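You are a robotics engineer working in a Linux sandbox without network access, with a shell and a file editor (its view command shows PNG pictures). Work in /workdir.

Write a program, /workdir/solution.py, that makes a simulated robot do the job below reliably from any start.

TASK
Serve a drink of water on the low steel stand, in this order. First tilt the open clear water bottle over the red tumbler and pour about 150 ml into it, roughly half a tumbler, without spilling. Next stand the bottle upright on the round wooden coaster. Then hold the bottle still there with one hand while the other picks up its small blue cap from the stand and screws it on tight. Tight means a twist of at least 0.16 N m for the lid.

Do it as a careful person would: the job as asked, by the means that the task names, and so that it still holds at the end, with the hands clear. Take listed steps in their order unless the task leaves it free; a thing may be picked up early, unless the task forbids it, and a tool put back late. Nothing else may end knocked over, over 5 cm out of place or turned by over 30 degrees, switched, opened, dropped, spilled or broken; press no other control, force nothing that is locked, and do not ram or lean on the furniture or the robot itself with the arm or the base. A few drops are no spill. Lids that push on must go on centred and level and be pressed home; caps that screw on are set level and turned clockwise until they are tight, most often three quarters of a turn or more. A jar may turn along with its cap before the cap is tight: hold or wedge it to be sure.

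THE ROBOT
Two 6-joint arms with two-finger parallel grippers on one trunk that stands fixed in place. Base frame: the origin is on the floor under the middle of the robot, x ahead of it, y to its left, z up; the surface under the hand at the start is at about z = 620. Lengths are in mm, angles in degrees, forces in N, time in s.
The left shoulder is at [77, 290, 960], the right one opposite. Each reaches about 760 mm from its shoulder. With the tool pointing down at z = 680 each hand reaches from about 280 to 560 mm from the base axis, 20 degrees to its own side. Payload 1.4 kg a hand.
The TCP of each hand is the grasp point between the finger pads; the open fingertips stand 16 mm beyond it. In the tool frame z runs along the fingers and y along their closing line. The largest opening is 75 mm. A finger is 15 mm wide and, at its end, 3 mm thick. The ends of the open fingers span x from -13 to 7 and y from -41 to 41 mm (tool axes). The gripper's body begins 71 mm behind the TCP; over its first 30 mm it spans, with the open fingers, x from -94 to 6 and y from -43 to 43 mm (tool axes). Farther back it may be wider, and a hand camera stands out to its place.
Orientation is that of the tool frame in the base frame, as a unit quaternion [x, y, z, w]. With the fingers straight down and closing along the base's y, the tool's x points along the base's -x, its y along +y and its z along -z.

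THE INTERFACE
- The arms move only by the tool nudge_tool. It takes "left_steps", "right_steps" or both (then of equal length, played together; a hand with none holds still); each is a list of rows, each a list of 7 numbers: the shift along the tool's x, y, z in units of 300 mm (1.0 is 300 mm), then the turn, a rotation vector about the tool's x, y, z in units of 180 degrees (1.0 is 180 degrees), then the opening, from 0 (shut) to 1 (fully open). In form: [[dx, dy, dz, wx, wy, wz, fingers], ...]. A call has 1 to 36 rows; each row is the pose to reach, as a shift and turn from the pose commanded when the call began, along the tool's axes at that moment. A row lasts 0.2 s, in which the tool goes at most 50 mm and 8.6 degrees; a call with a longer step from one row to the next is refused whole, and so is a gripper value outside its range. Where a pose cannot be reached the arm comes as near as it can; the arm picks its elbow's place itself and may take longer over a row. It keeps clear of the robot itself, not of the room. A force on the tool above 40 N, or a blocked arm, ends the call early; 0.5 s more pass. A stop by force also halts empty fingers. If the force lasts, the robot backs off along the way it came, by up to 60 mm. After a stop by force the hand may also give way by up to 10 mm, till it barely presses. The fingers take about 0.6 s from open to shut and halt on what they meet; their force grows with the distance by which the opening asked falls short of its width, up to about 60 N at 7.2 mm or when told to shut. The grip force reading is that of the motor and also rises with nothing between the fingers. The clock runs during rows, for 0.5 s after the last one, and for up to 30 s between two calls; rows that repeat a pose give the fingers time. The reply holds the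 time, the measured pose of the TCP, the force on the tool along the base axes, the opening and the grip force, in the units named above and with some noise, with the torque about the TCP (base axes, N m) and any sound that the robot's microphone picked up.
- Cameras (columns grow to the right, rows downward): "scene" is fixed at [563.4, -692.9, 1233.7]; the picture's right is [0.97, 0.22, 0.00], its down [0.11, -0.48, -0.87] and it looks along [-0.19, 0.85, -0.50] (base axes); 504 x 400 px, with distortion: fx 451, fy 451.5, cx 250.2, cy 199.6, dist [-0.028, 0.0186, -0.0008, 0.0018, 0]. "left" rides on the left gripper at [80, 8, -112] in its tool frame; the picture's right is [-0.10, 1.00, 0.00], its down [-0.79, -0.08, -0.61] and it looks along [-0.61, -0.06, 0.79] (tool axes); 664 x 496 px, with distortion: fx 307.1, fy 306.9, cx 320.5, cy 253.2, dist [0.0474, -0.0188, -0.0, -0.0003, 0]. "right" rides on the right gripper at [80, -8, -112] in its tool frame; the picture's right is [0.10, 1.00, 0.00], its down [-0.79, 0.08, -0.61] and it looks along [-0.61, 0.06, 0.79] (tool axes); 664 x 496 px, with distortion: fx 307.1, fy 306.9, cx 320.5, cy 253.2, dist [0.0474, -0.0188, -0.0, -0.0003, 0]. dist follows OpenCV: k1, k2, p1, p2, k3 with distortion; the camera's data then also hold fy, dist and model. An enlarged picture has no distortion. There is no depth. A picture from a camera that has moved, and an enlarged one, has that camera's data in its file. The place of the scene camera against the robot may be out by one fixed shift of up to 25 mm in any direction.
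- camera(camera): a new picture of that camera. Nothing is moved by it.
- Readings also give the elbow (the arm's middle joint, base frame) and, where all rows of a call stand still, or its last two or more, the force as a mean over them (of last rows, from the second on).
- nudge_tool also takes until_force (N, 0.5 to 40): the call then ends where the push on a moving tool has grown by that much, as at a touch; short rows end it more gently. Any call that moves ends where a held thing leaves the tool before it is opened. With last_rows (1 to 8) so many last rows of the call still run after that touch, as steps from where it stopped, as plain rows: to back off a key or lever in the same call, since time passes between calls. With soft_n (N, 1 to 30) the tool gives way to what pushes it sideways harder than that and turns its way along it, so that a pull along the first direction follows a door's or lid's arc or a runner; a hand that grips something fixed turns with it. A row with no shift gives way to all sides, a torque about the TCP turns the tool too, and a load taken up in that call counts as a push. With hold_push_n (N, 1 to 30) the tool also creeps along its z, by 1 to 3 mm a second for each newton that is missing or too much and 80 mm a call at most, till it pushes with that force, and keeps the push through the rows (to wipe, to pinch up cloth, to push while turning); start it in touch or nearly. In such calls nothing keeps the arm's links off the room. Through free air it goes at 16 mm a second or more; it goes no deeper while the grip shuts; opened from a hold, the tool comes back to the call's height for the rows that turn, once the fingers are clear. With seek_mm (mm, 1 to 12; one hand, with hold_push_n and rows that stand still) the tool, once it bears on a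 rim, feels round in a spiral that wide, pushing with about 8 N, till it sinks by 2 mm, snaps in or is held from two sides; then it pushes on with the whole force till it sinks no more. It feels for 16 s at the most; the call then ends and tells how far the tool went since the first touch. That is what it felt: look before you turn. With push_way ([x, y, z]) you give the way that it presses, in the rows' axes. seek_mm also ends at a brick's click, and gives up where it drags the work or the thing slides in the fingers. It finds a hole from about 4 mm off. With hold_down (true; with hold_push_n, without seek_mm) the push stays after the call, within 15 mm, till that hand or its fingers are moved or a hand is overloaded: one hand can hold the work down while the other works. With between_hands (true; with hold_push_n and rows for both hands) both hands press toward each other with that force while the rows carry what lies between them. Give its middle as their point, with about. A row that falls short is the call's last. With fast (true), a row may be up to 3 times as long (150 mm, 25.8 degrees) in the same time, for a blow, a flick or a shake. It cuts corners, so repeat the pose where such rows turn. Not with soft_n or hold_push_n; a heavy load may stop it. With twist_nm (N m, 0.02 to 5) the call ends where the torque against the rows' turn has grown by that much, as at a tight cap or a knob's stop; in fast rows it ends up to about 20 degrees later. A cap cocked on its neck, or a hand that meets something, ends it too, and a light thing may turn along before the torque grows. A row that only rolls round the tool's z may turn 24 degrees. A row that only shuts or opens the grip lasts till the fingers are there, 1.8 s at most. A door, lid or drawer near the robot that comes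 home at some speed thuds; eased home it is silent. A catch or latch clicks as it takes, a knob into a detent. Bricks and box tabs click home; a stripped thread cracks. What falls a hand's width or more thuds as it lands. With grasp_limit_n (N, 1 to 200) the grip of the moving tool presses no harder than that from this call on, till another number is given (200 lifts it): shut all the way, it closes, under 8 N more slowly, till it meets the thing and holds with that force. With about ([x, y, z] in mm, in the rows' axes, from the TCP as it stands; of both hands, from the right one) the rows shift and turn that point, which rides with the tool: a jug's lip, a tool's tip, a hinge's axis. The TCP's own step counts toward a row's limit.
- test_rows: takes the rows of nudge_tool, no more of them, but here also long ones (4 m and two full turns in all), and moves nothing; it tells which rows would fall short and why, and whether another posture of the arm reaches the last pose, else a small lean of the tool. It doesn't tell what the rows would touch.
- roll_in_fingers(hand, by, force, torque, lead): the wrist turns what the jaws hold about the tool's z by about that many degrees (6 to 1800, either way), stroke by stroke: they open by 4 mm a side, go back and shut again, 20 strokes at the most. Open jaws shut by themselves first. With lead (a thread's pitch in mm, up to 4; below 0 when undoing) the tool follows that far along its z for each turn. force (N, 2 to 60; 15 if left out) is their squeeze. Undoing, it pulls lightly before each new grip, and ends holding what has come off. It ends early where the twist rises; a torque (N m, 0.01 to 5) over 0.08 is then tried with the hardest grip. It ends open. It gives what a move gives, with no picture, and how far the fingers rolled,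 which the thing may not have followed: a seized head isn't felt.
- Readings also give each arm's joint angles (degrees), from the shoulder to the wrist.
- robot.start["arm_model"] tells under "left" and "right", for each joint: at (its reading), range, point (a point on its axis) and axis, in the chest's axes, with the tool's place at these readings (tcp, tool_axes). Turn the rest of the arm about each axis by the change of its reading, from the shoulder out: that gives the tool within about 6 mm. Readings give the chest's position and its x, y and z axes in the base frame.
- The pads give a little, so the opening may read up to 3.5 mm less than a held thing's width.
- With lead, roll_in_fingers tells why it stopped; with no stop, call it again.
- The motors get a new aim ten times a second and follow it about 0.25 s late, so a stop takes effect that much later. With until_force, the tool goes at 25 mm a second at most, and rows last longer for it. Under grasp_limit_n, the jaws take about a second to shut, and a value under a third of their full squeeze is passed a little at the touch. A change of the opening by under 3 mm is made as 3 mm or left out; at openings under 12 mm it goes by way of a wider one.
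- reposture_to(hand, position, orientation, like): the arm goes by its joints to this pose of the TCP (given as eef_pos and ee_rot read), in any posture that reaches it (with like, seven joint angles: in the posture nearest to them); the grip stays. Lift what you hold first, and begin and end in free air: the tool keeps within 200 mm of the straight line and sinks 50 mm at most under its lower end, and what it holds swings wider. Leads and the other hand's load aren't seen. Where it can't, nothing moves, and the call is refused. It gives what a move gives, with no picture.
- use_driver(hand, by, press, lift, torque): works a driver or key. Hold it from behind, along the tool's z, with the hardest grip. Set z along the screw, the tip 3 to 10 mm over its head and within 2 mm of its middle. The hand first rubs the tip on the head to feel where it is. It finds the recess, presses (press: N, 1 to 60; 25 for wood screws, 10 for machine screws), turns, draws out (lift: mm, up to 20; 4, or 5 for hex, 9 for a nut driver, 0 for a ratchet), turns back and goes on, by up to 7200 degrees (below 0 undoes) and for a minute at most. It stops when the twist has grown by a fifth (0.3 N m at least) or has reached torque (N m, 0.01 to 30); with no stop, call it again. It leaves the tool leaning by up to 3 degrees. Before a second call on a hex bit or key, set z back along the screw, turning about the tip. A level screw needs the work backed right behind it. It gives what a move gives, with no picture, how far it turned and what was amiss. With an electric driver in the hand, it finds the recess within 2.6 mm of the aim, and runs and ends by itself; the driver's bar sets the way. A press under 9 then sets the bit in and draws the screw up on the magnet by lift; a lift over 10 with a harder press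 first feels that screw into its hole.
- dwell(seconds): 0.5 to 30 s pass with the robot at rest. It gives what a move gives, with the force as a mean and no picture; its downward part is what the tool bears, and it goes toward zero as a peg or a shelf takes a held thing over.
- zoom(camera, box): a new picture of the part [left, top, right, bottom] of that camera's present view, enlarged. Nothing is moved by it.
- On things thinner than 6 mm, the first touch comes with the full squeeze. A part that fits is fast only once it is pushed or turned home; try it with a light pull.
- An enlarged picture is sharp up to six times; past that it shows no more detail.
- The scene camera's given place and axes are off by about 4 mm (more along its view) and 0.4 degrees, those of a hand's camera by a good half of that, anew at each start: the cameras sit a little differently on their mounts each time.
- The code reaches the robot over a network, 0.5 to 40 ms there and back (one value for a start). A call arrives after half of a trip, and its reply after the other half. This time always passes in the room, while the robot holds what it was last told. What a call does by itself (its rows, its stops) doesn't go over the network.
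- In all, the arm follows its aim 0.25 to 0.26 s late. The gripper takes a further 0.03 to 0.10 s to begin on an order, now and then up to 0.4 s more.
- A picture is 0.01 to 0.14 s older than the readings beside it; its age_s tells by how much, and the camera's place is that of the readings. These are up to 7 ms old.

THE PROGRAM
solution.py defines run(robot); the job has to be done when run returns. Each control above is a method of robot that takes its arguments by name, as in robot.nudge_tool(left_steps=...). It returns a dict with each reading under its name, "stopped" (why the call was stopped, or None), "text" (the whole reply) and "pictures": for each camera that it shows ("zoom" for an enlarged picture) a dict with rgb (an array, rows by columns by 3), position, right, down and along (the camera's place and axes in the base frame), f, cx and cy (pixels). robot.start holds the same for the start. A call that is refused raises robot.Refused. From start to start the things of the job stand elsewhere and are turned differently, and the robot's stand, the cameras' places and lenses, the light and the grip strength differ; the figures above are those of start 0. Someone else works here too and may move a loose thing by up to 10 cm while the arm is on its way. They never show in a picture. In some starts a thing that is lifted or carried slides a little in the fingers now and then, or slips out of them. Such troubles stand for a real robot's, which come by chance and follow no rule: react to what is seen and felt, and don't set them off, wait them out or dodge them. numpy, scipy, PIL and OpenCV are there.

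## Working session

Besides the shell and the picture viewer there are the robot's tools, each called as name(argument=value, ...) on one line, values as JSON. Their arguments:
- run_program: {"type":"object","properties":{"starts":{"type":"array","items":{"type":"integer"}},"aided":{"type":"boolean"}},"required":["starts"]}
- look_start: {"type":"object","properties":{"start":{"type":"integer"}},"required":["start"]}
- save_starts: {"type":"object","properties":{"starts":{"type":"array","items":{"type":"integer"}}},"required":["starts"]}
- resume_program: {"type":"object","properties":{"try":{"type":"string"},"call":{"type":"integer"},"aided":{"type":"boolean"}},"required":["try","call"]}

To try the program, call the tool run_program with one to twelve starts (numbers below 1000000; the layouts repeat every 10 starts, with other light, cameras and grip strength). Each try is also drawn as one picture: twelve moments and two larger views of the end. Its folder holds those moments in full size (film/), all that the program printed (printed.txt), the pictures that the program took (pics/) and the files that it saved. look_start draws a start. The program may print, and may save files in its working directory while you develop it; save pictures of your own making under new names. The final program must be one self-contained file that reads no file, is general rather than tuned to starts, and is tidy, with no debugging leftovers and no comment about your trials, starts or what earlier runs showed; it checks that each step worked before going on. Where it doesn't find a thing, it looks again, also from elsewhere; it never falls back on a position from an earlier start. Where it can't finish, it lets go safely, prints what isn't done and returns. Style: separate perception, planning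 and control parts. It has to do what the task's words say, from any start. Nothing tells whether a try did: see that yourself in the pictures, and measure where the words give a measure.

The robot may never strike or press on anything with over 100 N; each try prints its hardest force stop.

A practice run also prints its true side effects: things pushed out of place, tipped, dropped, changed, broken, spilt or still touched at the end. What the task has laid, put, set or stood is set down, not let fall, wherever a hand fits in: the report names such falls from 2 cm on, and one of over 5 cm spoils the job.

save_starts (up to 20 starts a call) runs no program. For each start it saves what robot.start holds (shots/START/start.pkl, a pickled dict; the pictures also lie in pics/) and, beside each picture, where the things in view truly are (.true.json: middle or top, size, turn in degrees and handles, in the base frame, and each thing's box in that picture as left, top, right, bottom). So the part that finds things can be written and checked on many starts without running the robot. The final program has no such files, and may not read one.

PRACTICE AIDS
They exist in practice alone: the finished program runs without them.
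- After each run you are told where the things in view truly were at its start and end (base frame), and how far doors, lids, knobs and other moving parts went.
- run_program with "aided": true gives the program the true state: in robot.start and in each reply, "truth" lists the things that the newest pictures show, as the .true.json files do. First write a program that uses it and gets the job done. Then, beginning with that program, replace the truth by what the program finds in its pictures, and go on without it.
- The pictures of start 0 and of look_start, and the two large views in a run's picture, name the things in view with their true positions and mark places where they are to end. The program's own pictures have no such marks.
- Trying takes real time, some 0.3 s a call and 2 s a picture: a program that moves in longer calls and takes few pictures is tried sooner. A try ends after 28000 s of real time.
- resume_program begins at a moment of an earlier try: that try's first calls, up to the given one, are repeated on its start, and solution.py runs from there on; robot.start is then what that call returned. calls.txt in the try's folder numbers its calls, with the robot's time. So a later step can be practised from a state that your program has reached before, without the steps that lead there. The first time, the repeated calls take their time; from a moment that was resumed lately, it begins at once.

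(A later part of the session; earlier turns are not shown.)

```bash
cd /workdir; cat src/f_job.py
```

```text
# ======================================================================================
# The job
# ======================================================================================

class Worker:
    """What every step needs: finding things, and taking, carrying and leaving them."""

    LOOKOUTS = [
        ("right", shift(380, -200, 960) @ spin(2, 35) @ aimed(65)),
        ("left", shift(380, 230, 960) @ spin(2, -25) @ aimed(62)),
        ("right", shift(340, -120, 900) @ spin(2, 60) @ aimed(55)),
        ("left", shift(400, 230, 930) @ spin(2, 10) @ aimed(55)),
        ("right", shift(430, -220, 930) @ spin(2, 0) @ aimed(72)),
        ("left", shift(330, 200, 990) @ spin(2, -10) @ aimed(85)),
        ("right", shift(520, -180, 920) @ spin(2, 70) @ aimed(60)),
    ]
    # The squeeze that each thing is held with, and the least and the most that the opening then reads.
    GRIPS = {"bottle": (55, 52, 68), "cap": (28, 27, 35)}

    def __init__(self, robot):
        self.hands = {side: Hand(side, robot.start) for side in SIDES}
        self.scene = Scene(self.hands)
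        self.eyes = Eyes(robot, self.scene)
        self.planner = Planner(self.scene)
        self.motion = Motion(robot, self.scene, self.planner)

    def find(self, names, at_least=1):
        """Look with the free hands from one lookout after another, until these things have been seen."""
        missing, looks = set(names), 0
        for side, pose in self.LOOKOUTS:
            if self.hands[side].opening == 0 and (side == "left" or self.cap_at_neck()):
                continue
            with suppress(Trouble):
                self.motion.travel(side, pose)
            missing -= self.eyes.look(side, anywhere=missing)
            looks += 1
            if not missing and looks >= at_least:
                self.planner.remember_places()
                return
        raise Trouble(f"the {' and the '.join(sorted(missing))} cannot be found")

    def reach(self, side, name, plan):
        """Bring the open hand to a thing through the planned stages, looking before each; gives the last pose."""
        scene, motion = self.scene, self.motion
        for _ in range(6):
            stages, foot = plan(), scene.foot(name)
            passed = [shift(*foot) @ stages[0]]
            motion.travel(side, passed[0])
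            for index in range(1, len(stages)):
                lost = name not in self.eyes.look(side, closely=[name]) or length(scene.foot(name) - foot) > 30
                ahead = shift(*scene.foot(name)) @ stages[index - 1:]
                astray = index > 1 and length(origin(ahead[0]) - origin(scene.tool(side))) > 15
                if lost or astray or self.planner.slack(side, ahead[1:], [name]).min() < -3:
                    break
                passed.append(ahead[1])
                motion.settle(side, passed[-1], step=15)
            else:
                return passed[-1]
            for pose in reversed(passed[:-1]):
                if self.planner.slack(side, pose[None]).min() < 0:
                    break
                motion.line(side, pose, step=15)
            if lost:
                self.find([name])
        raise Trouble(f"the {side} hand cannot get to the {name}")

    def off_coaster(self, name):
        return length((self.scene.foot(name) - self.scene.foot("coaster"))[:2])

    def mouth(self, azimuth=0.0):
        return shift(*self.scene.foot("bottle")) @ shift(z=MOUTH) @ spin(2, azimuth)

    def cap_at_neck(self):
        return length(self.scene.foot("cap") - origin(self.mouth())) < 20

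    def holds(self, side, name):
        _, least, most = self.GRIPS[name]
        return self.hands[side].opening == 0 and least < self.hands[side].width < most

    def check_holds(self, side, name):
        if not self.holds(side, name):
            raise Trouble(f"the {name} is not between the fingers")

    def grasp(self, side, name):
        self.motion.shut(side, self.GRIPS[name][0])
        self.check_holds(side, name)

    def tool_for(self, name, pose):
        return pose @ invert(self.scene.local(name))

    def carry(self, name, pose, **how):
        """Bring a carried thing straight to a pose."""
        self.motion.settle(self.scene.holder[name], pose, about=self.scene.local(name), **how)
        self.check_holds(self.scene.holder[name], name)

    def back_off(self, side):
        """Open a hand and take it back and up, clear of what was between its fingers."""
        self.motion.bear(side, 0)
        self.motion.open(side)
        self.motion.line(side, self.planner.way_out(side), step=12)

    def lookout(self, side):
        return next(pose for looking, pose in self.LOOKOUTS if looking == side)

    def withdraw(self, side):
        """Let go, and take the hand up to its first lookout."""
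        if length(origin(self.lookout(side)) - origin(self.scene.tool(side))) > 30:
            self.back_off(side)
            self.motion.travel(side, self.lookout(side))

    def watch(self, name, heights, elevations, plan):
        """Place the right camera to see a thing, clear of the left hand's poses that plan gives last."""
        for _ in range(4):
            planned, foot = plan(), self.scene.foot(name)
            self.motion.travel("right", self.planner.viewpoint(name, heights, elevations, planned[-1]))
            if name not in self.eyes.look("right", closely=[name]):
                self.find([name])
            elif length(self.scene.foot(name) - foot) < 25:
                return planned
        raise Trouble(f"the {name} cannot be kept in view")

    def check_stays(self, name, may_be_hidden=False):
        """Look with both hands at the carried bottle and at the thing it is brought to."""
        self.check_holds("left", "bottle")
        foot, names = self.scene.foot(name), [name, "bottle"]
        seen = self.eyes.look("left", names=names[::-1]) | self.eyes.look("right", closely=names, names=names)
        if not (name in seen or may_be_hidden) or length(self.scene.foot(name) - foot) > 20:
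            raise Trouble(f"the {name} is not where it was")

    def bring_bottle(self, pose, name):
        """Carry the bottle to a pose by a thing in short legs, looking after each that the thing has stayed."""
        for stop in self.planner.route("left", self.tool_for("bottle", pose)):
            start = self.scene.tool("left")
            legs = 1 + int(length(origin(stop) - origin(start)) / 90)
            for end in blend(start, stop, np.linspace(0, 1, legs + 1)[1:]):
                self.motion.line("left", end, step=20)
                self.check_stays(name, may_be_hidden=True)


class Job(Worker):
    """The steps in their order. Each can be begun again from wherever it broke off."""

    TRIES = 5
    FULL_WEIGHT_N = 5.0
    LEAST_ML = SERVING_ML - 15
    SEATED, SCREWED_DOWN = 4.3, 6.8         # how far the cap's edge is below the mouth
    TIGHT_NM = 0.36                         # more twist than the cap takes while it runs free

    def __init__(self, robot):
        super().__init__(robot)
        self.setbacks = (Trouble, robot.Refused)
        self.gauge = Gauge(self.eyes, "right")
        self.came_from = {}
        self.stance = self.cap_grip = None

    # ---- the bottle ----

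    def take_bottle(self):
        """Have the bottle in the left hand, at carrying height."""
        scene, motion, hand = self.scene, self.motion, self.hands["left"]
        if not scene.carried("left"):
            motion.open("left")
            self.reach("left", "bottle", self.planner.bottle_stages)
            self.grasp("left", "bottle")
            scene.attach("bottle", "left")
            self.came_from["bottle"] = scene.pose("bottle")
            self.eyes.look("left", names=["bottle"])
            hand.lift_at = transform(scene.local("bottle"), [(0, 0, 88)])[0]
            motion.bear("left", self.FULL_WEIGHT_N - self.gauge.amount / 100, shift(z=1) @ scene.tool("left"))
        above = shift(*scene.foot("bottle")[:2]) @ spin(2, bearing(scene.tool("left")[:3, 2]))
        for height in (TABLE + 20, CARRY_HEIGHT):
            if scene.foot("bottle")[2] < height - 10:
                self.carry("bottle", shift(z=height) @ above, tries=1, step=10)
                self.eyes.look("left", names=["bottle"])

    def pour(self):
        """Tilt the bottle by small portions until the gauge shows the serving, and bring it upright again."""
        scene, motion, gauge = self.scene, self.motion, self.gauge

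        def tilt_to(end, degrees_a_row):
            nonlocal tilt
            tilts = tilt + (end - tilt) * eased(max(2, int(1.5 * abs(end - tilt) / degrees_a_row)))
            motion.follow("left", self.tool_for("bottle", bottle_at(scene.foot("tumbler"), tilts)))
            tilt = end

        if gauge.amount >= self.LEAST_ML:
            return
        self.take_bottle()
        bottle_at, _ = self.watch("tumbler", (60, 30, 170), (18, 13, 24), self.planner.pour)
        tilt = 0.0
        self.bring_bottle(bottle_at(scene.foot("tumbler"), tilt), "tumbler")
        try:
            for stage in (22, 44, 52):
                tilt_to(stage, 3)
                self.check_stays("tumbler")
            gauge.begin()
            while gauge.amount < SERVING_ML - 5 and tilt < STEEPEST:
                portion = np.clip(SERVING_ML + 5 - gauge.amount - gauge.to_come, 3, 12)
                tilt_to(tilt_that_keeps(kept_in_bottle(tilt) - portion), 0.6)
                motion.wait(1)
                self.eyes.look("left", names=["bottle"])
                gauge.read()
                note("pour", tilt, lean(scene.pose("bottle")), gauge.amount, gauge.to_come)
                self.hands["left"].lift = self.FULL_WEIGHT_N - gauge.amount / 100
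        finally:
            if self.holds("left", "bottle") and tilt > 44:
                tilt_to(44, 3)
        tilt_to(0, 3)
        if gauge.amount < self.LEAST_ML:
            raise Trouble(f"the bottle gives only {gauge.amount:.0f} ml")
        print(f"The tumbler holds about {gauge.amount:.0f} ml.")

    def stand_bottle(self):
        """Set the bottle down on the coaster. A cap that would then be out of reach is picked up first."""
        scene, motion = self.scene, self.motion

        def place(height=0.0):
            return shift(*scene.foot("coaster")[:2], COASTER_TOP + height) @ spin(2, self.stance.azimuth)

        def plan():
            self.stance = self.planner.stance()
            return [self.tool_for("bottle", place(np.array([CARRY_HEIGHT - COASTER_TOP, 20, 5])))]

        self.take_bottle()
        self.watch("coaster", (10, 80), (28, 20, 38), plan)
        if not self.planner.cap_is_free(self.stance):
            self.take_cap()
            self.watch("coaster", (10, 80), (28, 20, 38), plan)
        motion.travel("left", self.tool_for("bottle", place(CARRY_HEIGHT - COASTER_TOP)))
        self.check_stays("coaster")
        self.carry("bottle", place(15), step=10)
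        self.check_stays("coaster", may_be_hidden=True)
        self.carry("bottle", place(7), step=4, tries=2)
        self.set_down("bottle", place())
        seen = self.eyes.look("left", names=["bottle"])
        seen |= self.eyes.look("right", closely=["bottle"], names=["coaster", "bottle"])
        note("stood", scene.foot("bottle") - scene.foot("coaster"))
        if "bottle" not in seen or self.off_coaster("bottle") > 13:
            self.back_off("left")
            raise Trouble("the bottle does not stand on the coaster's middle")

    def hold_bottle(self):
        """Hold the standing bottle and press it down lightly."""
        if self.holds("left", "bottle"):
            return
        stages = spin(2, self.stance.azimuth) @ bottle_approach(self.stance.grip)
        if length((self.scene.foot("bottle") - origin(self.scene.tool("left")))[:2]) > 25:
            if not self.cap_at_neck():
                self.motion.travel("right", self.lookout("right"))
            self.reach("left", "bottle", lambda: stages)
        self.eyes.look("left", names=["bottle"])
        self.motion.settle("left", shift(*self.scene.foot("bottle")) @ stages[-1], step=6, turn=2)
        self.grasp("left", "bottle")
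        self.hands["left"].lift_at = np.zeros(3)
        self.motion.bear("left", -8)

    def set_down(self, name, place):
        """Lower a thing the last bit, let what it stands on take its weight, and open the fingers."""
        side, tool = self.scene.holder[name], self.tool_for(name, place)
        self.motion.line(side, tool, step=4, in_contact=True)
        self.motion.bear(side, 0, tool)
        self.scene.stand(name, origin(place)[2], 4)
        self.motion.open(side)

    # ---- the cap ----

    def take_cap(self):
        """Pick the cap up from the stand. The left hand keeps its hold unless it is in the way."""
        scene, motion, plan = self.scene, self.motion, partial(self.planner.cap_stages, self.stance)
        motion.open("right", 0.7)
        try:
            above = self.reach("right", "cap", plan)
        except Trouble:
            if scene.carried("left"):
                raise
            self.withdraw("left")
            above = self.reach("right", "cap", plan)
        for depth in (8, 13, 17):
            motion.line("right", shift(z=-depth) @ above, in_contact=True)
        self.grasp("right", "cap")
        scene.attach("cap", "right")
        self.came_from["cap"], self.cap_grip = scene.pose("cap"), cap_grip(lean(above) - 90)
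        motion.line("right", shift(z=35) @ above, step=12)
        self.check_holds("right", "cap")

    def cap_depth(self, seated):
        """How far a picture shows the cap down over the mouth; 0 unless it is centred on the neck."""
        offset = self.eyes.look_at_neck(seated) or self.eyes.look_at_neck(seated)
        note("neck", np.array(offset), lean(self.scene.pose("cap")))
        return -offset.up if offset and abs(offset.aside) < 2 and abs(offset.nearer) < 7 else 0.0

    def lift_cap_off(self):
        """Pull gently on the held cap; gives whether it came free. One that the thread holds is left on."""
        self.motion.bear("right", 0)
        start = self.scene.tool("right")
        self.motion.line("right", shift(z=16) @ start, step=5, in_contact=True)
        note("pull", origin(self.scene.tool("right")) - origin(start))
        if self.scene.tool("right")[2, 3] > start[2, 3] + 7:
            return True
        self.motion.line("right", start, step=5, in_contact=True)
        self.leave_cap()
        return False

    def seat_cap(self, azimuth):
        """Hook the cap's near edge over the neck, push it across with a wiggle, and bring it level."""
        scene, motion, hand = self.scene, self.motion, self.hands["right"]

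        def cap_at(ahead, aside, up, tilt):
            return mouth @ shift(ahead, aside, up) @ spin(1, -np.asarray(tilt, float))

        def ramp(rows, start, end):
            return np.interp(range(rows), (start[0], end[0]), (start[1], end[1]))

        def wiggle(width, rows, fading):
            return np.sin(np.arange(rows) * np.pi / 4) * ramp(rows, (rows - 1 - fading, width), (rows - 1, 0))

        for farther in (0, 0, 3, -3, 5, -5):
            if self.cap_at_neck() and not self.lift_cap_off():
                return
            motion.travel("right", self.tool_for("cap", shift(z=25) @ self.mouth(azimuth)))
            self.eyes.look("right", closely=["bottle"], names=["bottle"])
            self.eyes.look_at_neck()
            self.carry("cap", shift(z=10) @ self.mouth(azimuth), within=1.0, step=8)
            if not self.eyes.look_at_neck():
                continue
            mouth, hand.lift_at = self.mouth(azimuth) @ shift(x=farther), origin(scene.local("cap"))
            self.carry("cap", cap_at(-3, 0, 5, 7), tries=2)
            motion.line("right", cap_at(-3, 0, -2, 7), step=3, about=scene.local("cap"), in_contact=True)
            hand.lift = -1.5
            across = cap_at(ramp(36, (0, -3), (16, 5)), wiggle(4, 36, 12), -2, 7)
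            level = cap_at(ramp(24, (16, 5), (23, 2)), wiggle(2, 24, 8), -3, ramp(24, (0, 7), (14, 0)))
            for poses in (across, level):
                motion.follow("right", self.tool_for("cap", poses), in_contact=True)
            if self.cap_depth(seated=False) > self.SEATED:
                return
        raise Trouble("the cap does not go on the neck")

    def leave_cap(self):
        """Open the fingers round the cap, which stays on the neck."""
        self.motion.bear("right", 0)
        self.scene.put("cap", shift(*self.scene.foot("cap")), (2, 2, 2, 1, 1))
        self.motion.open("right", 0.56)

    def grip_cap_again(self, azimuth):
        """Swing the open fingers back round the cap, centre them by sight, and shut them."""
        scene, motion, to_cap = self.scene, self.motion, invert(spin(2, azimuth) @ self.cap_grip)
        for _ in range(4):
            motion.settle("right", shift(*scene.foot("cap")), tries=2, about=to_cap)
            seen = self.eyes.look_at_neck(seated=True)
            off = scene.foot("cap") - origin(scene.tool("right") @ to_cap)
            note("regrip", np.array(seen), off)
            if seen and length(off) < 2:
                break
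        self.grasp("right", "cap")
        scene.attach("cap", "right")

    def turn_cap(self, start, end, free_twists):
        """One clockwise stroke; gives whether the twist rose over that of the strokes before."""
        hand, centre, twists = self.hands["right"], self.scene.foot("cap"), []
        hand.lift = -2
        for step, azimuth in enumerate(np.arange(start - 10, end - 1, -10)):
            self.motion.line("right", shift(*centre) @ spin(2, azimuth), about=self.scene.local("cap"), in_contact=True)
            twists.append(hand.twist)
            if hand.twist - np.median([earlier[step] for earlier in free_twists] or [0.1]) > self.TIGHT_NM:
                note("tight", twists)
                return True
        note("stroke", twists, self.scene.foot("cap") - centre)
        free_twists.append(twists)
        return False

    def unscrew_cap(self, start, end):
        """Turn the held cap back until it comes off."""
        for _ in range(int(400 / (start - end))):
            pose = shift(*self.scene.foot("cap")) @ spin(2, start)
            self.motion.line("right", pose, about=self.scene.local("cap"), in_contact=True)
            if self.lift_cap_off():
                return
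            self.grip_cap_again(end)
        raise Trouble("the cap is jammed")

    def close_bottle(self):
        """Put the cap on and turn it, stroke by stroke, until it resists and is seen to be down."""
        scene = self.scene
        if not scene.carried("right") and not self.cap_at_neck():
            self.hold_bottle()
            self.take_cap()
        self.hold_bottle()
        (start, end), free_twists = self.planner.stroke(self.cap_grip), []
        for _ in range(int(800 / (start - end))):
            if scene.carried("right"):
                self.seat_cap(start)
            if not scene.carried("right"):
                self.grip_cap_again(start)
            resisted, depth = self.turn_cap(start, end, free_twists), self.cap_depth(seated=True)
            if resisted and depth < self.SCREWED_DOWN:
                self.unscrew_cap(start, end)
            elif depth > self.SEATED:
                self.leave_cap()
                if resisted:
                    return
        raise Trouble("the cap does not get tight")

    # ---- the whole ----

    def clear_hands(self):
        """Take both hands away, and see from there that the bottle still stands on the coaster."""
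        for side in reversed(SIDES):
            self.withdraw(side)
        self.find(["bottle"])
        if self.off_coaster("bottle") > 25:
            raise Trouble("the bottle has left the coaster")

    def recover(self):
        """Find out what has left the hands, and take an empty hand away from it."""
        scene = self.scene
        for side, name in (("left", "bottle"), ("right", "cap")):
            hand = self.hands[side]
            if hand.opening > 0 or self.holds(side, name):
                continue
            hand.lift = 0.0
            self.motion.resynchronise(side)
            if name == "cap" and self.cap_at_neck():
                self.leave_cap()
                if self.eyes.look_at_neck(seated=True):
                    continue
            scene.stand(name, COASTER_TOP if self.off_coaster(name) < 45 else TABLE, 15)
            self.back_off(side)
            self.find([name])

    def attempt(self, step):
        """Do a step, and begin it again after a setback."""
        for tries_left in reversed(range(self.TRIES)):
            try:
                return step()
            except self.setbacks as setback:
                note("TROUBLE", setback)
                with suppress(*self.setbacks):
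                    self.recover()
                if not tries_left:
                    raise
                print(f"Trying again: {setback}.")

    def let_go(self):
        """Set what the hands carry back where it came from, and take them away."""
        scene = self.scene
        for side in reversed(SIDES):
            with suppress(*self.setbacks):
                if scene.carried(side) == "cap" and self.cap_at_neck():
                    self.lift_cap_off()
                name = scene.carried(side)
                if name:
                    place = self.came_from[name]
                    self.motion.travel(side, self.tool_for(name, shift(z=CARRY_HEIGHT - TABLE) @ place))
                    self.eyes.look(side, names=[name])
                    self.carry(name, shift(z=7) @ place, step=6)
                    self.set_down(name, place)
                self.back_off(side)

    def run(self):
        """Take the steps in turn. Whatever stops one of them, the hands let go safely."""
        steps = [("finding the things", partial(self.find, THINGS, at_least=2)),
                 ("pouring the water", self.pour),
                 ("standing the bottle on the coaster", self.stand_bottle),
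                 ("screwing the cap on", self.close_bottle),
                 ("taking the hands away", self.clear_hands)]
        for index, (_, step) in enumerate(steps):
            try:
                self.attempt(step)
            except Exception as cause:
                self.let_go()
                print(f"Stopped: {cause}. Not done: {', '.join(name for name, _ in steps[index:])}.")
                return
        print("Done: the water is poured, and the bottle stands on the coaster with its cap tight.")


def note(*_):
    pass


def run(robot):
    Job(robot).run()
```

```bash
cd /workdir; sed -n 120,235p src/b_perception.py; cat src/c_gauge.py
```

```text
def match(view, pose, parts, reach):
    """Slide the outline of a thing's parts over the picture, up to about reach mm.

    Gives a score up to 1 and, for each part found, a point of the thing and the pixel it lies at.
    """
    scale = view.scale(pose, parts[-1].circles[0][1])
    window = int(np.clip(reach * scale, 10, 100))
    side = 2 * window + 1
    responses, middles = [], []
    for part in parts:
        points, pixels, normals = outline(view, pose, part, 32)
        part_scale = view.scale(pose, part.circles[0][1])
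        steps = np.append(2 + part.outset * part_scale, -np.multiply(part.insets, part_scale))
        likeness = view.likeness[part.colour]
        corners = np.rint(pixels[:, None] + steps[:, None] * normals[:, None]).astype(int) + view.BORDER - window
        usable = np.all((corners >= 0) & (corners < np.array(likeness.shape[::-1]) - side), axis=(1, 2))
        response = np.zeros((side, side), np.float32)
        for probes in corners[usable]:
            outside, *inside = (likeness[y:y + side, x:x + side] for x, y in probes)
            response += (1 - outside) * reduce(np.multiply, inside)
        responses.append(response / max(len(points), 1))
        middles.append(points.mean(0))
    play = int(np.ceil(7 * scale)) if len(parts) > 1 else 0
    kernel = np.ones((2 * play + 1, 2 * play + 1), np.uint8)
    total = np.mean([cv2.dilate(response, kernel) + 0.1 * response for response in responses], 0) / 1.1
    best = np.array(cv2.minMaxLoc(total)[3])
    low, high = np.maximum(best - play, 0), best + play + 1
    marks = []
    for response, middle in zip(responses, middles):
        _, peak, _, where = cv2.minMaxLoc(response[low[1]:high[1], low[0]:high[0]])
        if peak > 0.2:
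            marks.append((middle, view.project(pose, [middle])[0] + low + where - window))
    return (float(total.max()) if marks else 0.0), marks


def find_edges(view, pose, part, reach):
    """Where the part's colour ends, within reach pixels of its outline.

    Gives the points that have such an edge, its pixels and normals, and their share of the outline.
    """
    points, pixels, normals = outline(view, pose, part, 48)
    steps = np.arange(-reach - 2, reach + 2.01, 0.5)
    rays = pixels[:, None] + steps[:, None] * normals[:, None]
    along = (normals[:, ::-1] * (-1, 1))[:, None]
    profile = np.mean([view.sample(view.contrast[part.colour], rays + k * along) for k in (-1, 0, 1)], 0)
    wide = np.nan_to_num(profile[:, :-6] - profile[:, 6:])
    fine = np.nan_to_num(profile[:, 2:-4] - profile[:, 4:-2])
    steps, rows = steps[3:-3], np.arange(len(points))
    best = np.argmax((fine * np.exp(-0.5 * (steps / (1.2 * reach)) ** 2))[:, 1:-1], 1) + 1
    before, peak, after = (fine[rows, best + k] for k in (-1, 0, 1))
    offset = steps[best] + 0.5 * np.clip(0.5 * (before - after) / np.minimum(before - 2 * peak + after, -1e-6), -1, 1)
    sharp = (np.maximum(wide[rows, best], 2 * peak) > part.contrast) & (peak >= before) & (peak >= after)
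    return points[sharp], (pixels + offset[:, None] * normals)[sharp], normals[sharp], sharp.mean()


class Scene:
    """One Gaussian estimate of where the things are and of how far each arm is off its readings.

    An arm's share of it is the lasting offsets of its joints, their play, a shift of the whole arm, and a
    shift and a turn of its camera. A thing's is a shift and a lean from its anchor, which is a pose in the
    base frame or, while the thing is carried, in the frame of the hand that holds it.
    """

    OFFSETS, PLAY, SHIFT, CAMERA = np.split(np.arange(21), (6, 12, 15))
    ARM = np.concatenate([(0.5, 0.6, 0.6, 3.0, 2.5, 3.5), (0.15, 0.15, 0.15, 0.4, 0.3, 0.3),
                          (3.5, 3.5, 3.5), (2.2, 2.2, 2.2, 0.25, 0.25, 0.25)])
    TRUE_AT = np.array([0.0, 45, 90, 45, 90, 0])    # the posture at which the shift makes up for the wrist's offsets
    STANDING = np.array([40.0, 40.0, 0.2, 0.1, 0.1])
    IN_FINGERS = np.array([2.0, 2.0, 4.0, 2.5, 2.5])

    def __init__(self, hands):
        self.hands = hands
        spreads = {side: np.diag(self.ARM) for side in SIDES} | {name: np.diag(self.STANDING) for name in THINGS}
        for side, hand in hands.items():
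            spreads[side][self.SHIFT, 3:6] = -hand.arm.jacobian(self.TRUE_AT)[:3, 3:] * self.ARM[3:6]
        self.cov = block_diag(*(spread @ spread.T for spread in spreads.values()))
        self.mean = np.zeros(len(self.cov))
        ends = np.cumsum([len(spread) for spread in spreads.values()])
        self.slot = dict(zip(spreads, np.split(np.arange(ends[-1]), ends)))
        self.anchor, self.holder = {}, {}
        self.last_joints = {side: hand.joints for side, hand in hands.items()}

    def error(self, side, part):
        return self.mean[..., self.slot[side][part]]

    def tool(self, side, joints=None):
        """The hand's true pose, as it is or when the motors read these joints."""
        hand, offsets = self.hands[side], self.error(side, self.OFFSETS) + self.error(side, self.PLAY)
        joints = hand.joints if joints is None else joints
        return frame(self.error(side, self.SHIFT)) @ hand.arm.forward(joints + offsets)

    def joints_for(self, side, poses):
        """What the motors read when the hand truly has these poses."""
        joints = self.hands[side].arm.inverse(frame(-self.error(side, self.SHIFT)) @ poses)
        return joints - self.error(side, self.OFFSETS) - self.error(side, self.PLAY)

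    def local(self, name):
        """A thing's pose in the hand that carries it, or else in the base frame."""
        x, y, z, roll, pitch = np.moveaxis(self.mean[..., self.slot[name]], -1, 0)
        return self.anchor[name] @ shift(x, y, z) @ spin(0, roll) @ spin(1, pitch)

    def pose(self, name):
        return self.tool(self.holder[name]) @ self.local(name) if name in self.holder else self.local(name)

    def foot(self, name):
        return origin(self.pose(name))

    def camera(self, view):
        return self.tool(view.side) @ view.mount @ frame(*np.split(self.error(view.side, self.CAMERA), 2, -1))

    def in_view(self, view, name):
        return invert(self.camera(view)) @ self.pose(name)

    def standing(self):
        return [name for name in self.anchor if name not in self.holder]
def kept_in_bottle(tilt):
    """The millilitres that stay below the bottle's lip at this tilt."""
    heights = np.arange(2.5, BOTTLE_HEIGHT)
    radii = np.interp(heights, (135, 190), (31.5, 11.0))
    surface = np.clip(((BOTTLE_HEIGHT - heights) / np.tan(np.radians(np.asarray(tilt)[..., None])) - 9) / radii, -1, 1)
    return (radii ** 2 * (np.pi - np.arccos(surface) + surface * np.sqrt(1 - surface ** 2))).sum(-1) / 1000


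def tilt_that_keeps(millilitres):
    tilts = np.arange(100.0, 40.0, -0.5)
    return float(np.interp(millilitres, kept_in_bottle(tilts), tilts))


class Gauge:
    """Follows the water in the tumbler through its wall.

    The rising surface is the lens that looks like no earlier picture. Its near and far edges are weighed
    against what the bottle's tilt should have added. Below zero, an amount is what is lacking for a flow.
    """

    HEIGHTS = np.arange(4.0, 104.0, 0.5)
    AMOUNTS = np.arange(-250.0, 260.0)
    FLOOR = 6.5
    RUNS_OUT = 0.45     # the share of the water above the bottle's lip that runs out from one reading to the next

    def __init__(self, eyes, side):
        self.eyes, self.side = eyes, side
        self.belief = (self.AMOUNTS < 0) * np.exp(self.AMOUNTS / 60)
        self.in_bottle, self.to_come = kept_in_bottle(50.0), 0.0
        self.box = self.pose = self.pixels = self.walls = None

    @classmethod
    def inner_radius(cls, height):
        return np.interp(height, (cls.FLOOR, TUMBLER_HEIGHT), (26.5, 33.6))

    @classmethod
    def volume(cls, level):
        """Millilitres in the tumbler up to this height over the stand."""
        low, high = cls.inner_radius(cls.FLOOR), cls.inner_radius(level)
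        return np.pi / 3 * (level - cls.FLOOR) * (low * low + low * high + high * high) / 1000

    @property
    def amount(self):
        return max(0.0, self.AMOUNTS[np.searchsorted(np.cumsum(self.belief), self.belief.sum() / 2)])

    def begin(self):
        """Take the first picture from a place where the camera then stays."""
        scene, heights = self.eyes.scene, self.HEIGHTS[:, None]
        self.box = self.eyes.box_round(self.side, scene.pose("tumbler"), 57, 70)
        view = self.eyes.picture(self.side, self.box)
        self.pose = scene.in_view(view, "tumbler")
        angles = bearing(origin(invert(self.pose))) + np.linspace(-50, 50, 96)
        self.pixels = [view.project(self.pose, circle(self.inner_radius(heights), heights, angles + behind))
                       for behind in (0, 180)]
        self.walls = [self.unroll(view)]

    def unroll(self, view):
        """The fine detail of the near and the far wall, by height and angle."""
        red = np.log(np.nan_to_num([view.sample(view.image, pixels)[..., 0] for pixels in self.pixels]) + 8)
        return gaussian_filter(red, (0, 0.8, 2)) - gaussian_filter(red, (0, 4, 2))

    def expect(self, tilt):
        """Allow for what the bottle has given since the last reading."""
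        above_lip = max(0.0, self.in_bottle - kept_in_bottle(tilt))
        more = self.RUNS_OUT * above_lip
        self.in_bottle, self.to_come = self.in_bottle - more, above_lip - more
        moved = np.interp(self.AMOUNTS - more, self.AMOUNTS, self.belief, left=0)
        self.belief = 0.95 * gaussian_filter(moved, 2 + 0.3 * more) + 0.05 * gaussian_filter(moved, 20)

    def edges(self, view):
        """For each amount, how clearly the picture shows a surface at its level."""
        def mean(stir, low, high):
            return np.interp(self.HEIGHTS + np.linspace(low, high, 9)[:, None], self.HEIGHTS, stir, left=0).mean(0)

        walls = self.unroll(view)
        novelty = np.min([gaussian_filter(np.abs(walls - earlier), (0, 1, 4)) for earlier in self.walls], 0)
        self.walls.append(walls)
        near, far = np.median(np.log((1 + novelty / (np.median(novelty) + 1e-6)) / 2), -1)
        edges = mean(near, -2.5, 2) - mean(near, -7.5, -4) + mean(far, -2, 2) - mean(far, 4, 7.5)
        return np.interp(self.AMOUNTS, self.volume(self.HEIGHTS), edges)

    def read(self):
        """Bring the amount up to date with the bottle's tilt and a new picture."""
        view = self.eyes.picture(self.side, self.box)
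        if match(view, self.pose, SHAPES["tumbler"][:1], 5)[0] < 0.4:
            raise Trouble("the tumbler is not where it was")
        self.expect(lean(self.eyes.scene.pose("bottle")))
        self.belief = self.belief * np.exp(4 * (self.AMOUNTS > 0) * (self.edges(view) - 0.4))
        self.belief /= self.belief.sum()
```

```bash
cd /workdir; cat src/d_planning.py src/e_control.py
```

```text
# ======================================================================================
# Planning
# ======================================================================================

CARRY_HEIGHT = TABLE + 60       # of the bottle's foot, over the stand's raised rim
STEEPEST = 87.0                 # the tilt at which even a full bottle does not quite fill the tumbler
STROKES = np.array([50.0, 30])  # one turn of the wrist on the cap; the short one is for want of room
AZIMUTHS = np.arange(-150.0, 151.0, 7.5)

# Where the left hand sets the bottle down, the way it faces there, and its grip while the cap goes on.
Stance = namedtuple("Stance", "place azimuth grip")


def bottle_grip(pitch, height):
    """The tool round the bottle, in the bottle's frame (x is the way the hand comes)."""
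    return shift(x=-3, z=height) @ aimed(pitch)


def bottle_approach(grip):
    """The poses by which the open hand comes round the bottle, beginning above its height."""
    behind, heights, pitches = np.transpose([(100, 260, 60), (90, 200, 47), (75, 160, 37), (58, 128, 27)])
    return np.concatenate([shift(x=-behind, z=heights) @ aimed(pitches), grip @ shift(z=[-25, 0])])


def cap_grip(pitch):
    """The tool round the cap with its fingertips on the stand, in the cap's frame."""
    return shift(x=-4, z=16) @ aimed(pitch)


def pouring(direction, twist, drop, tumbler, tilt):
    """The bottle tilted toward direction. Its lip comes to drop mm over the tumbler before any water can."""
    t = np.radians(tilt)
    lip = np.maximum(TABLE + TUMBLER_HEIGHT + drop, CARRY_HEIGHT - 2 + BOTTLE_HEIGHT * np.cos(t) + 20 * np.sin(t))
    short = np.interp(tilt, (0, 44), (95, 3))
    return (shift(tumbler[0], tumbler[1], lip) @ spin(2, direction) @ shift(x=-short) @ spin(1, tilt)
            @ shift(x=-12, z=-BOTTLE_HEIGHT) @ spin(2, twist))


class Planner:
    """Chooses poses and routes by their slack: the room left to things, the stand and the arms' limits."""

    AMPLE = 30.0                        # more room than this is no better
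    RIM = TABLE + 43                    # the top of the stand's raised rim
    WORK_AREA = (445, 245, TABLE)       # the top reaches at least this near and this far left
    LINKS = 6                           # spheres along the forearm
    # Spheres (x, y, z, radius) in the tool frame; a finger's y counts from its pad.
    FINGER = np.array([(-3, 3, 8, 8), (-8, 3, -15, 9), (-22, 2, -42, 12), (-55, 0, -58, 11)], float)
    GRIPPER = np.array([(x, y, z, 11) for x in (-85, -58, -30, -3) for y in (-34, 0, 34) for z in (-80, -96)]
                       + [(-44, 0, -120, 36), (-44, 0, -150, 36), (10, 0, -130, 10), (45, 0, -122, 10),
                          (82, 0, -116, 19), (-90, -39, -75, 8), (-90, 39, -75, 8)], float)
    # Upright cylinders (radius, height) that cover each thing.
    BULK = {"coaster": [(48, 5)], "tumbler": [(36, TUMBLER_HEIGHT)], "cap": [(16, 13)],
            "bottle": [(32, 145), (25, 175), (17, BOTTLE_HEIGHT)]}
    SKIN = {"cap": circle(14, 2, np.arange(0, 360, 90)),
            "bottle": np.vstack([circle(r, z, np.arange(0, 360, 36)) for r, z in
                                 [(31, 2), (31, 45), (31, 90), (31, 135), (22, 165), (16, 195), (12, 211)]])}

    def __init__(self, scene):
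        self.scene = scene
        self.places = [self.WORK_AREA]
        self.blocked = {side: [] for side in SIDES}      # postures that an arm has failed to reach

    def remember_places(self):
        """Wherever a thing has stood, the stand's top is free."""
        self.places += [self.scene.foot(name) for name in self.scene.standing()]

    def spheres(self, side, poses, width=None):
        """An arm at these true tool poses: sphere centres (fingers first), radii, and the room in its joints."""
        hand, carried = self.scene.hands[side], self.scene.carried(side)
        joints = self.scene.joints_for(side, poses)
        finger = self.FINGER + (0, (width or hand.width) / 2, 0, 0)
        parts = [finger, finger * (1, -1, 1, 1), self.GRIPPER]
        if carried:
            skin = transform(self.scene.local(carried), self.SKIN[carried])
            parts.append(np.column_stack([skin, np.full(len(skin), 2)]))
        parts = np.vstack(parts)
        elbow, wrist, centre, _ = map(origin, hand.arm.links(joints))
        links = np.stack([elbow + k * (wrist - elbow) for k in np.linspace(0, 1, self.LINKS - 1)] + [centre], -2)
        centres = np.concatenate([transform(poses, parts[:, :3]), links], -2)
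        room = [2.5 * (hand.arm.margin(joints) - 2), 1.5 * (hand.arm.spare_reach(joints) - 2)]
        room += [length(link[..., :2]) - 260 for link in (wrist, centre)]
        room += [length(joints - posture) for posture in self.blocked[side]]
        return centres, np.append(parts[:, 3], [40] * self.LINKS), np.min(room, 0)

    def occupied(self, side, poses=None):
        """The spheres of an arm where it is, or at all these poses, as rows of centre and radius."""
        centres, radii, _ = self.spheres(side, self.scene.tool(side)[None] if poses is None else poses)
        return np.column_stack([centres.reshape(-1, 3), np.tile(radii, len(centres))])

    @staticmethod
    def gap(points, spheres):
        """The distance from each point to the nearest of these spheres."""
        sizes = np.ceil(spheres[:, 3] / 14)
        gaps = [cKDTree(group[:, :3]).query(points, distance_upper_bound=170)[0] - group[:, 3].max()
                for group in (spheres[sizes == size] for size in np.unique(sizes))]
        return np.min(gaps, 0)

    def gap_to_thing(self, points, name):
        offset = points - self.scene.foot(name)
        out = length(offset[..., :2])
        return np.min([np.maximum(out - r, offset[..., 2] - h) for r, h in self.BULK[name]], 0)

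    def gaps_to_furniture(self, points):
        """To the top, to a raised rim that may lie anywhere beyond the things, and to a rack on the left."""
        x, y, z = np.moveaxis(points, -1, 0)
        front, left = np.min(self.places, 0)[0] - 55, np.max(self.places, 0)[1] + 45
        return z - TABLE, np.maximum(z - self.RIM, np.minimum(x - front, left - y)), np.maximum(375 - x, left + 55 - y)

    def slack(self, side, poses, touching=(), other=None, apart=5.0, width=None):
        """The room at each pose, in about mm, on each of several counts (last axis).

        The fingers may touch the things named. The other arm counts as the spheres given, or where it is.
        """
        centres, radii, in_joints = self.spheres(side, poses, width)
        fingers = 1000 * (np.arange(len(radii)) < 2 * len(self.FINGER))
        top, rim, rack = (gap - radii for gap in self.gaps_to_furniture(centres))
        if other is None:
            other = self.occupied(SIDES[1 - SIDES.index(side)])
        free = np.full_like(top, np.inf)
        counts = [2 * top + fingers * ("cap" in touching), 2 * rim, rack,
                  self.gap(centres, other) - radii - apart if len(other) else free]
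        counts += [self.gap_to_thing(centres, name) - radii + fingers * (name in touching)
                   if name in self.scene.standing() else free for name in THINGS]
        off_trunk = (centres[..., 0] - radii)[..., :-self.LINKS] - 130
        return np.stack([count.min(-1) for count in counts + [off_trunk]] + [in_joints], -1)

    def tightness(self, slack):
        """How far the room falls short of ample, on all counts together."""
        return length(np.maximum(self.AMPLE - slack, 0)) + 100 * (slack.min(-1) < 0)

    def choose(self, slack, dislike, what):
        """The index of the best option."""
        cost = self.tightness(slack) + dislike
        best = np.unravel_index(np.argmin(cost), cost.shape)
        if slack[best].min() < 0:
            raise Trouble(f"there is no room to {what}")
        return best

    def route(self, side, goal):
        """Tool poses to pass in straight moves, ending at the goal."""
        start = self.scene.tool(side)
        at_ends = self.slack(side, np.array([start, goal]))

        def judge(vias):
            stops = [start, *vias, goal]
            legs = [length(origin(b) - origin(a)) + 2 * length(turn_between(a, b)) for a, b in zip(stops, stops[1:])]
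            poses = np.vstack([blend(a, b, np.linspace(0, 1, 2 + int(leg / 20)))
                               for a, b, leg in zip(stops, stops[1:], legs)])
            slack = self.slack(side, poses)
            for end, slack_there in zip((start, goal), at_ends):
                near = length(origin(poses) - origin(end)) < 50
                slack[near] += np.maximum(10 - slack_there, 0)
            slack = slack.min(0)
            return self.tightness(slack), sum(legs), slack.min(), vias

        options = [judge([])]
        if options[0][0] > self.tightness(np.maximum(at_ends.min(0), 10)) + 2:
            offsets = [(0, 0, 0), (0, 0, 70), (0, 0, 150), (0, 0, 250), (-70, 0, 50), (-60, 0, 160),
                       (-30, 90 * self.scene.hands[side].arm.sign, 90), (70, 0, 80)]
            options += [judge([shift(*a) @ start, shift(*b) @ goal]) for a, b in product(offsets, repeat=2)]
            options += [judge([shift(*offset) @ blend(start, goal, [0.5])[0]])
                        for offset in product((-140, -70, 0, 70, 140), (-120, -60, 0, 60, 120), (0, 80, 180))]
        _, _, least, vias = min(options, key=lambda option: 30 * option[0] + option[1])
        if least < 0:
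            raise Trouble(f"the {side} hand has no free way")
        return [*vias, goal]

    def way_out(self, side):
        """A pose that takes the open fingers back and up, clear of what is between them."""
        tool = self.scene.tool(side)
        heights, pitches = grid((30, 10, 55), (0, 10, 20, 30))
        poses = shift(*origin(tool)) @ spin(2, bearing(tool[:3, 2])) @ shift(x=-65, z=heights)
        poses = poses @ spin(1, pitches) @ spin(2, -bearing(tool[:3, 2])) @ shift(*-origin(tool)) @ tool
        return poses[np.argmin(self.tightness(self.slack(side, poses, THINGS)) + 0.1 * pitches)]

    def bottle_stages(self):
        """The left hand's poses on its way round the bottle, from its foot. A flatter grip pours farther away."""
        grips, foot = [bottle_grip(20, 107), bottle_grip(12, 116), bottle_grip(5, 122)], self.scene.foot("bottle")
        stages = spin(2, AZIMUTHS[:, None, None]) @ np.array([bottle_approach(grip) for grip in grips])
        slack = self.slack("left", shift(*foot) @ stages, ["bottle"]).min(-2)
        with self.scene.supposing("bottle", None):
            in_pour = np.array([self.tightness(self.pours(grip)[-1]).min() for grip in grips])
        radial = bearing(foot - self.scene.hands["left"].arm.base)
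        dislike = in_pour + (0, 15, 35) + 0.03 * np.abs(AZIMUTHS[:, None] - radial + 30)
        return stages[self.choose(slack, dislike, "grasp the bottle")]

    def pours(self, grip):
        """The ways to pour with this grip: the arguments of each, the tool poses that it sweeps, and their slack."""
        ways = grid(np.arange(-180.0, 180.0, 10), np.arange(-90.0, 91.0, 10), (42.0, 54.0))
        tilts = np.array([0.0, 22, 44, 55, 65, 73, STEEPEST])
        poses = pouring(*(values[:, None] for values in ways), self.scene.foot("tumbler"), tilts) @ grip
        return ways, poses, self.slack("left", poses, other=[]).min(-2)

    def pour(self):
        """The bottle's pose as a function of the tumbler's place and the tilt, and the tool poses that this sweeps."""
        (directions, twists, drops), poses, slack = self.pours(invert(self.scene.local("bottle")))
        dislike = 0.03 * np.abs(directions + 70) + 0.1 * np.abs(np.abs(twists) - 55) + 0.7 * drops
        best = self.choose(slack, dislike, "pour")
        return partial(pouring, directions[best], twists[best], drops[best]), poses[best]

    def viewpoint(self, name, heights, elevations, left_poses):
        """A pose from which the right camera sees these heights over a thing, past the left arm."""
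        foot = self.scene.foot(name)
        azimuths, distances, slopes = grid(np.arange(-30.0, 131.0, 10), (280, 330, 390, 460), elevations)
        eyes = shift(*foot) @ shift(z=heights[0]) @ spin(2, azimuths) @ spin(1, slopes) @ shift(x=-distances)
        poses = eyes @ aimed(25) @ shift(x=-80, z=112)
        left = self.occupied("left", left_poses)
        slack = self.slack("right", poses, other=np.vstack([left, self.occupied("left")]), apart=35)
        targets = foot + circle(0, np.array(heights, float), 0)
        to_eye = unit(origin(eyes)[:, None] - targets)
        sight = targets[:, None] + to_eye[:, :, None] * np.arange(50, 280, 15)[:, None]
        clear = np.minimum(self.gap(sight, self.occupied("left", left_poses[-2:])), self.gaps_to_furniture(sight)[1])
        for other in set(self.scene.standing()) - {name}:
            clear = np.minimum(clear, self.gap_to_thing(sight, other))
        hidden = np.maximum(0, 20 - clear.min(-1)).sum(-1)
        end_on = np.maximum(0, np.abs(to_eye[:, 0] @ (left_poses[-1] @ self.scene.local("bottle"))[:3, 2]) - 0.6)
        dislike = hidden + 60 * end_on + 0.02 * distances + 0.3 * np.abs(slopes - elevations[0])
        return poses[self.choose(slack, dislike, f"watch the {name}")]

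    def stance(self):
        """How the left hand stands the bottle on the coaster and holds it, leaving room for the right hand."""
        place = np.append(self.scene.foot("coaster")[:2], COASTER_TOP)
        grips = np.array([bottle_grip(12, 116), bottle_grip(16, 110), bottle_grip(20, 107)])
        bottle = shift(*place) @ spin(2, AZIMUTHS[:, None])
        carrying = bottle @ invert(self.scene.local("bottle"))
        holding = bottle[:, None] @ shift(x=[0, -65], z=[0, 30]) @ grips[:, None]
        slack = self.slack("left", shift(z=CARRY_HEIGHT - COASTER_TOP) @ carrying, other=[])
        with self.scene.supposing("bottle", None):
            slack = np.minimum(slack, self.slack("left", carrying, other=[]))
            slack = np.minimum(slack, self.slack("left", holding, other=[]).min(-2))
        dislike = 0.05 * np.abs(AZIMUTHS[:, None] + 75) + (0, 2, 6)
        order = np.argsort(self.tightness(slack) + dislike, axis=None)
        for_cap = np.full(dislike.shape, 1000.0)
        for i, j in zip(*np.unravel_index(order[:30], dislike.shape)):
            stance = Stance(place, AZIMUTHS[i], grips[j])
            for_cap[i, j] = self.on_neck(stance, (37, 43, 52)).min() + 15 * (not self.cap_is_free(stance))
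        i, j = self.choose(slack, dislike + for_cap, "set the bottle down")
        return Stance(place, AZIMUTHS[i], grips[j])

    def left_in(self, stance):
        with self.scene.supposing("bottle", None):
            return self.occupied("left", shift(*stance.place) @ spin(2, [stance.azimuth]) @ stance.grip)

    def picks(self, pitches, left=None):
        """The right hand's poses down to the cap, from its foot, and their slack, for each azimuth and pitch."""
        stages = np.array([[shift(x=-50, z=110) @ aimed(pitch + 12), shift(z=32) @ cap_grip(pitch),
                            shift(z=12) @ cap_grip(pitch), cap_grip(pitch)] for pitch in pitches])
        stages = spin(2, AZIMUTHS[:, None, None]) @ stages
        return stages, self.slack("right", shift(*self.scene.foot("cap")) @ stages, ["cap"], left, width=55).min(-2)

    def cap_is_free(self, stance):
        """Whether the right hand gets to the cap while the left one holds the bottle like this."""
        if "cap" not in self.scene.standing():
            return True
        with self.scene.supposing("bottle", stance.place):
            return self.picks((38, 45, 55), self.left_in(stance))[1].min(-1).max() > 3

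    def cap_stages(self, stance):
        """The right hand's poses on its way down to just above the cap, at a pitch that also suits the screwing."""
        pitches = np.array([50.0, 55, 45, 60, 41, 37])
        stages, slack = self.picks(pitches)
        radial = bearing(self.scene.foot("cap") - self.scene.hands["right"].arm.base)
        dislike = self.on_neck(stance, pitches) + 0.03 * np.abs(AZIMUTHS[:, None] - radial) + 0.5 * np.abs(pitches - 50)
        return stages[self.choose(slack, dislike, "pick up the cap")][:-1]

    def screwing(self, foot, grip, left=None):
        """The slack of a stroke with this grip on the cap, for each azimuth that it begins at and each length."""
        angles = AZIMUTHS[:, None, None] - STROKES[:, None] * (0, 0, 0.5, 1)
        cap = shift(*foot) @ spin(2, angles) @ shift(z=BOTTLE_HEIGHT + np.array([25, -8, -8, -8]))
        with self.scene.supposing("cap", None), self.scene.supposing("bottle", foot):
            return self.slack("right", cap @ grip, ["bottle"], left, width=40).min(-2)

    def on_neck(self, stance, pitches):
        """How tight the screwing will be with the cap held at each of these pitches."""
        slack = np.array([self.screwing(stance.place, cap_grip(pitch), self.left_in(stance)) for pitch in pitches])
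        return (self.tightness(slack) + STROKES.max() - STROKES).min((1, 2))

    def stroke(self, grip):
        """The azimuths at which the right hand begins and ends each stroke on the cap."""
        facing = bearing(self.scene.tool("left")[:3, 2]) + 140 + STROKES / 2
        dislike = 0.05 * np.abs(AZIMUTHS[:, None] - facing) + STROKES.max() - STROKES
        i, j = self.choose(self.screwing(self.scene.foot("bottle"), grip), dislike, "screw the cap on")
        return AZIMUTHS[i], AZIMUTHS[i] - STROKES[j]


# ======================================================================================
# Control
# ======================================================================================

class Hand:
    """One arm's readings, and what has to be added to a joint target so that the soft joints reach it."""

    STIFFNESS = np.array([80.0, 80, 80, 10, 10, 10])    # N m to the radian

    def __init__(self, side, reply):
        self.side, self.arm = side, Arm(side)
        self.read(reply)
        self.command = self.joints
        self.bias = np.zeros(6)
        self.opening = 1.0
        self.lift, self.lift_at = 0.0, np.zeros(3)      # an upward force to exert at a point of the tool

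    def read(self, reply):
        joints = np.array(reply[f"{self.side}_joint angles"], float)[[0, 1, 3, 4, 5, 6]]
        slopes = self.arm.jacobian(joints)[:3]
        off = np.array(reply[f"{self.side}_eef_pos"]) - origin(self.arm.forward(joints))
        self.joints = joints + slopes.T @ np.linalg.solve(slopes @ slopes.T + 4 * np.eye(3), off)
        self.pose = self.arm.forward(self.joints)
        self.width = reply[f"{self.side}_grip_width"]
        self.twist = reply[f"{self.side}_torque"][2]

    def friction(self, joints):
        """By how much each joint stops short of its command; the shoulder's grows with the reach."""
        elbow, _, centre, _ = (length(origin(link)[:2] - self.arm.base[:2]) for link in self.arm.links(joints))
        return np.array([0.2, np.clip(0.09 + 0.001 * (elbow + centre), 0.2, 0.75), 0.28, 0.2, 0.2, 0.2])

    def sag(self, joints):
        if not self.lift:
            return np.zeros(6)
        slopes, force = self.arm.jacobian(joints), np.array([0, 0, self.lift])
        moment = np.cross(self.arm.forward(joints)[:3, :3] @ self.lift_at, force)
        return np.degrees((np.degrees(slopes[:3].T @ force) + slopes[3:].T @ moment) / 1000 / self.STIFFNESS)

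    def commands_for(self, path):
        """Commands that lead the joints along a path, and how far the last one leads against friction."""
        band = self.friction(self.joints)
        lead = np.clip(self.command - self.joints - self.bias - self.sag(self.joints), -band, band)
        commands, previous = [], self.joints
        for joints in path:
            band = self.friction(joints)
            lead, previous = np.clip(lead + 4 * (joints - previous), -band, band), joints
            commands.append(joints + self.bias + lead + self.sag(joints))
        return commands, lead

    def learn(self, start, lead):
        """Update the bias from where a move in free air came to rest."""
        lag, band = self.command - self.joints - self.sag(self.joints), self.friction(self.joints)
        slid = (np.abs(self.joints - start) > 0.15) & (np.abs(lead) > 0.9 * band)
        self.bias = np.where(slid, self.bias + 0.6 * (lag - lead - self.bias),
                             np.clip(self.bias, lag - 1.1 * band, lag + 1.1 * band)).clip(-3, 3)


class Motion:
    """Moves the hands to true poses."""

    ROWS, ROW_MM, ROW_DEGREES = 36, 45.0, 7.5

    def __init__(self, robot, scene, planner):
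        self.robot, self.scene, self.planner, self.hands = robot, scene, planner, scene.hands

    def call(self, control, **arguments):
        reply = control(**arguments)
        for hand in self.hands.values():
            hand.read(reply)
        return reply

    def wait(self, seconds):
        self.call(self.robot.dwell, seconds=seconds)

    def send(self, side, commands, **options):
        """Play joint commands as rows, with more rows put in where a step is too long."""
        hand, steps = self.hands[side], []
        for start, end in zip([hand.command, *commands], commands):
            a, b = hand.arm.forward([start, end])
            count = 1 + int(steps_between(a, b, self.ROW_MM, self.ROW_DEGREES))
            steps += list(np.linspace(start, end, count + 1)[1:])
        for batch in np.array_split(steps, -(-len(steps) // self.ROWS)):
            poses = invert(hand.arm.forward(hand.command)) @ hand.arm.forward(batch)
            turns = Rotation.from_matrix(poses[:, :3, :3]).as_rotvec(degrees=True)
            rows = np.column_stack([origin(poses) / 300, turns / 180, np.full(len(batch), hand.opening)])
            reply = self.call(self.robot.nudge_tool, **{f"{side}_steps": rows.tolist()}, **options)
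            hand.command = batch[-1]
            if reply["stopped"]:
                hand.command = hand.joints
                raise Trouble(f"the {side} arm was stopped: {reply['stopped']}")

    def follow(self, side, poses, in_contact=False):
        """Lead the hand through these poses, or as near to them as its joints allow."""
        hand, start = self.hands[side], self.hands[side].joints
        path = hand.arm.within_limits(self.scene.joints_for(side, np.array(poses)))
        if not close(self.scene.tool(side, path[-1]), poses[-1], 7, 4):
            raise Trouble(f"a pose is out of the {side} arm's reach")
        commands, lead = hand.commands_for(path)
        self.send(side, commands)
        if in_contact:
            return
        if np.abs(hand.joints - path[-1]).max() > 4:
            note("NOFOLLOW", start, path[-1], hand.command, hand.joints, hand.bias, hand.arm.margin(path).min())
            self.planner.blocked[side].append(path[-1])
            self.resynchronise(side)
            raise Trouble(f"the {side} arm did not follow")
        hand.learn(start, lead)

    def resynchronise(self, side):
        """Give the arm an absolute command to stay where it is."""
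        hand = self.hands[side]
        hand.command, hand.bias = hand.joints + hand.sag(hand.joints), np.zeros(6)
        pose = hand.arm.forward(hand.command)
        with suppress(self.robot.Refused):
            self.call(self.robot.reposture_to, hand=side, position=origin(pose).tolist(),
                      orientation=Rotation.from_matrix(pose[:3, :3]).as_quat().tolist(),
                      like=np.insert(hand.command, 2, 0).tolist())

    def line(self, side, goal, step=25.0, turn=5.0, about=np.eye(4), in_contact=False):
        """A straight move of the tool, or of a frame that rides with it, at up to step mm and turn degrees a row."""
        start = self.scene.tool(side) @ about
        rows = max(1, int(1.5 * steps_between(start, goal, step, turn) + 0.6))
        self.follow(side, blend(start, goal, eased(rows)) @ invert(about), in_contact)

    def settle(self, side, goal, within=1.5, tries=3, about=np.eye(4), **pace):
        for _ in range(tries):
            self.line(side, goal, about=about, **pace)
            if close(self.scene.tool(side) @ about, goal, within, 1):
                break

    def travel(self, side, goal):
        """Go to a pose round whatever is in the way."""
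        step = 20 if self.scene.carried(side) == "bottle" else 35
        for pose in self.planner.route(side, goal):
            self.line(side, pose, step)

    def bear(self, side, lift, pose=None):
        """Change the upward force that a hand exerts, by degrees, while it aims at one pose."""
        hand = self.hands[side]
        pose = self.scene.tool(side) if pose is None else pose
        for hand.lift in np.linspace(hand.lift, lift, 2 + int(abs(lift - hand.lift) / 3))[1:]:
            self.follow(side, [pose], in_contact=True)

    def open(self, side, opening=1.0):
        hand = self.hands[side]
        hand.opening = opening
        self.send(side, [hand.command] * 3)

    def shut(self, side, force):
        hand = self.hands[side]
        hand.opening = 0.0
        self.send(side, [hand.command] * 6, grasp_limit_n=force)
```

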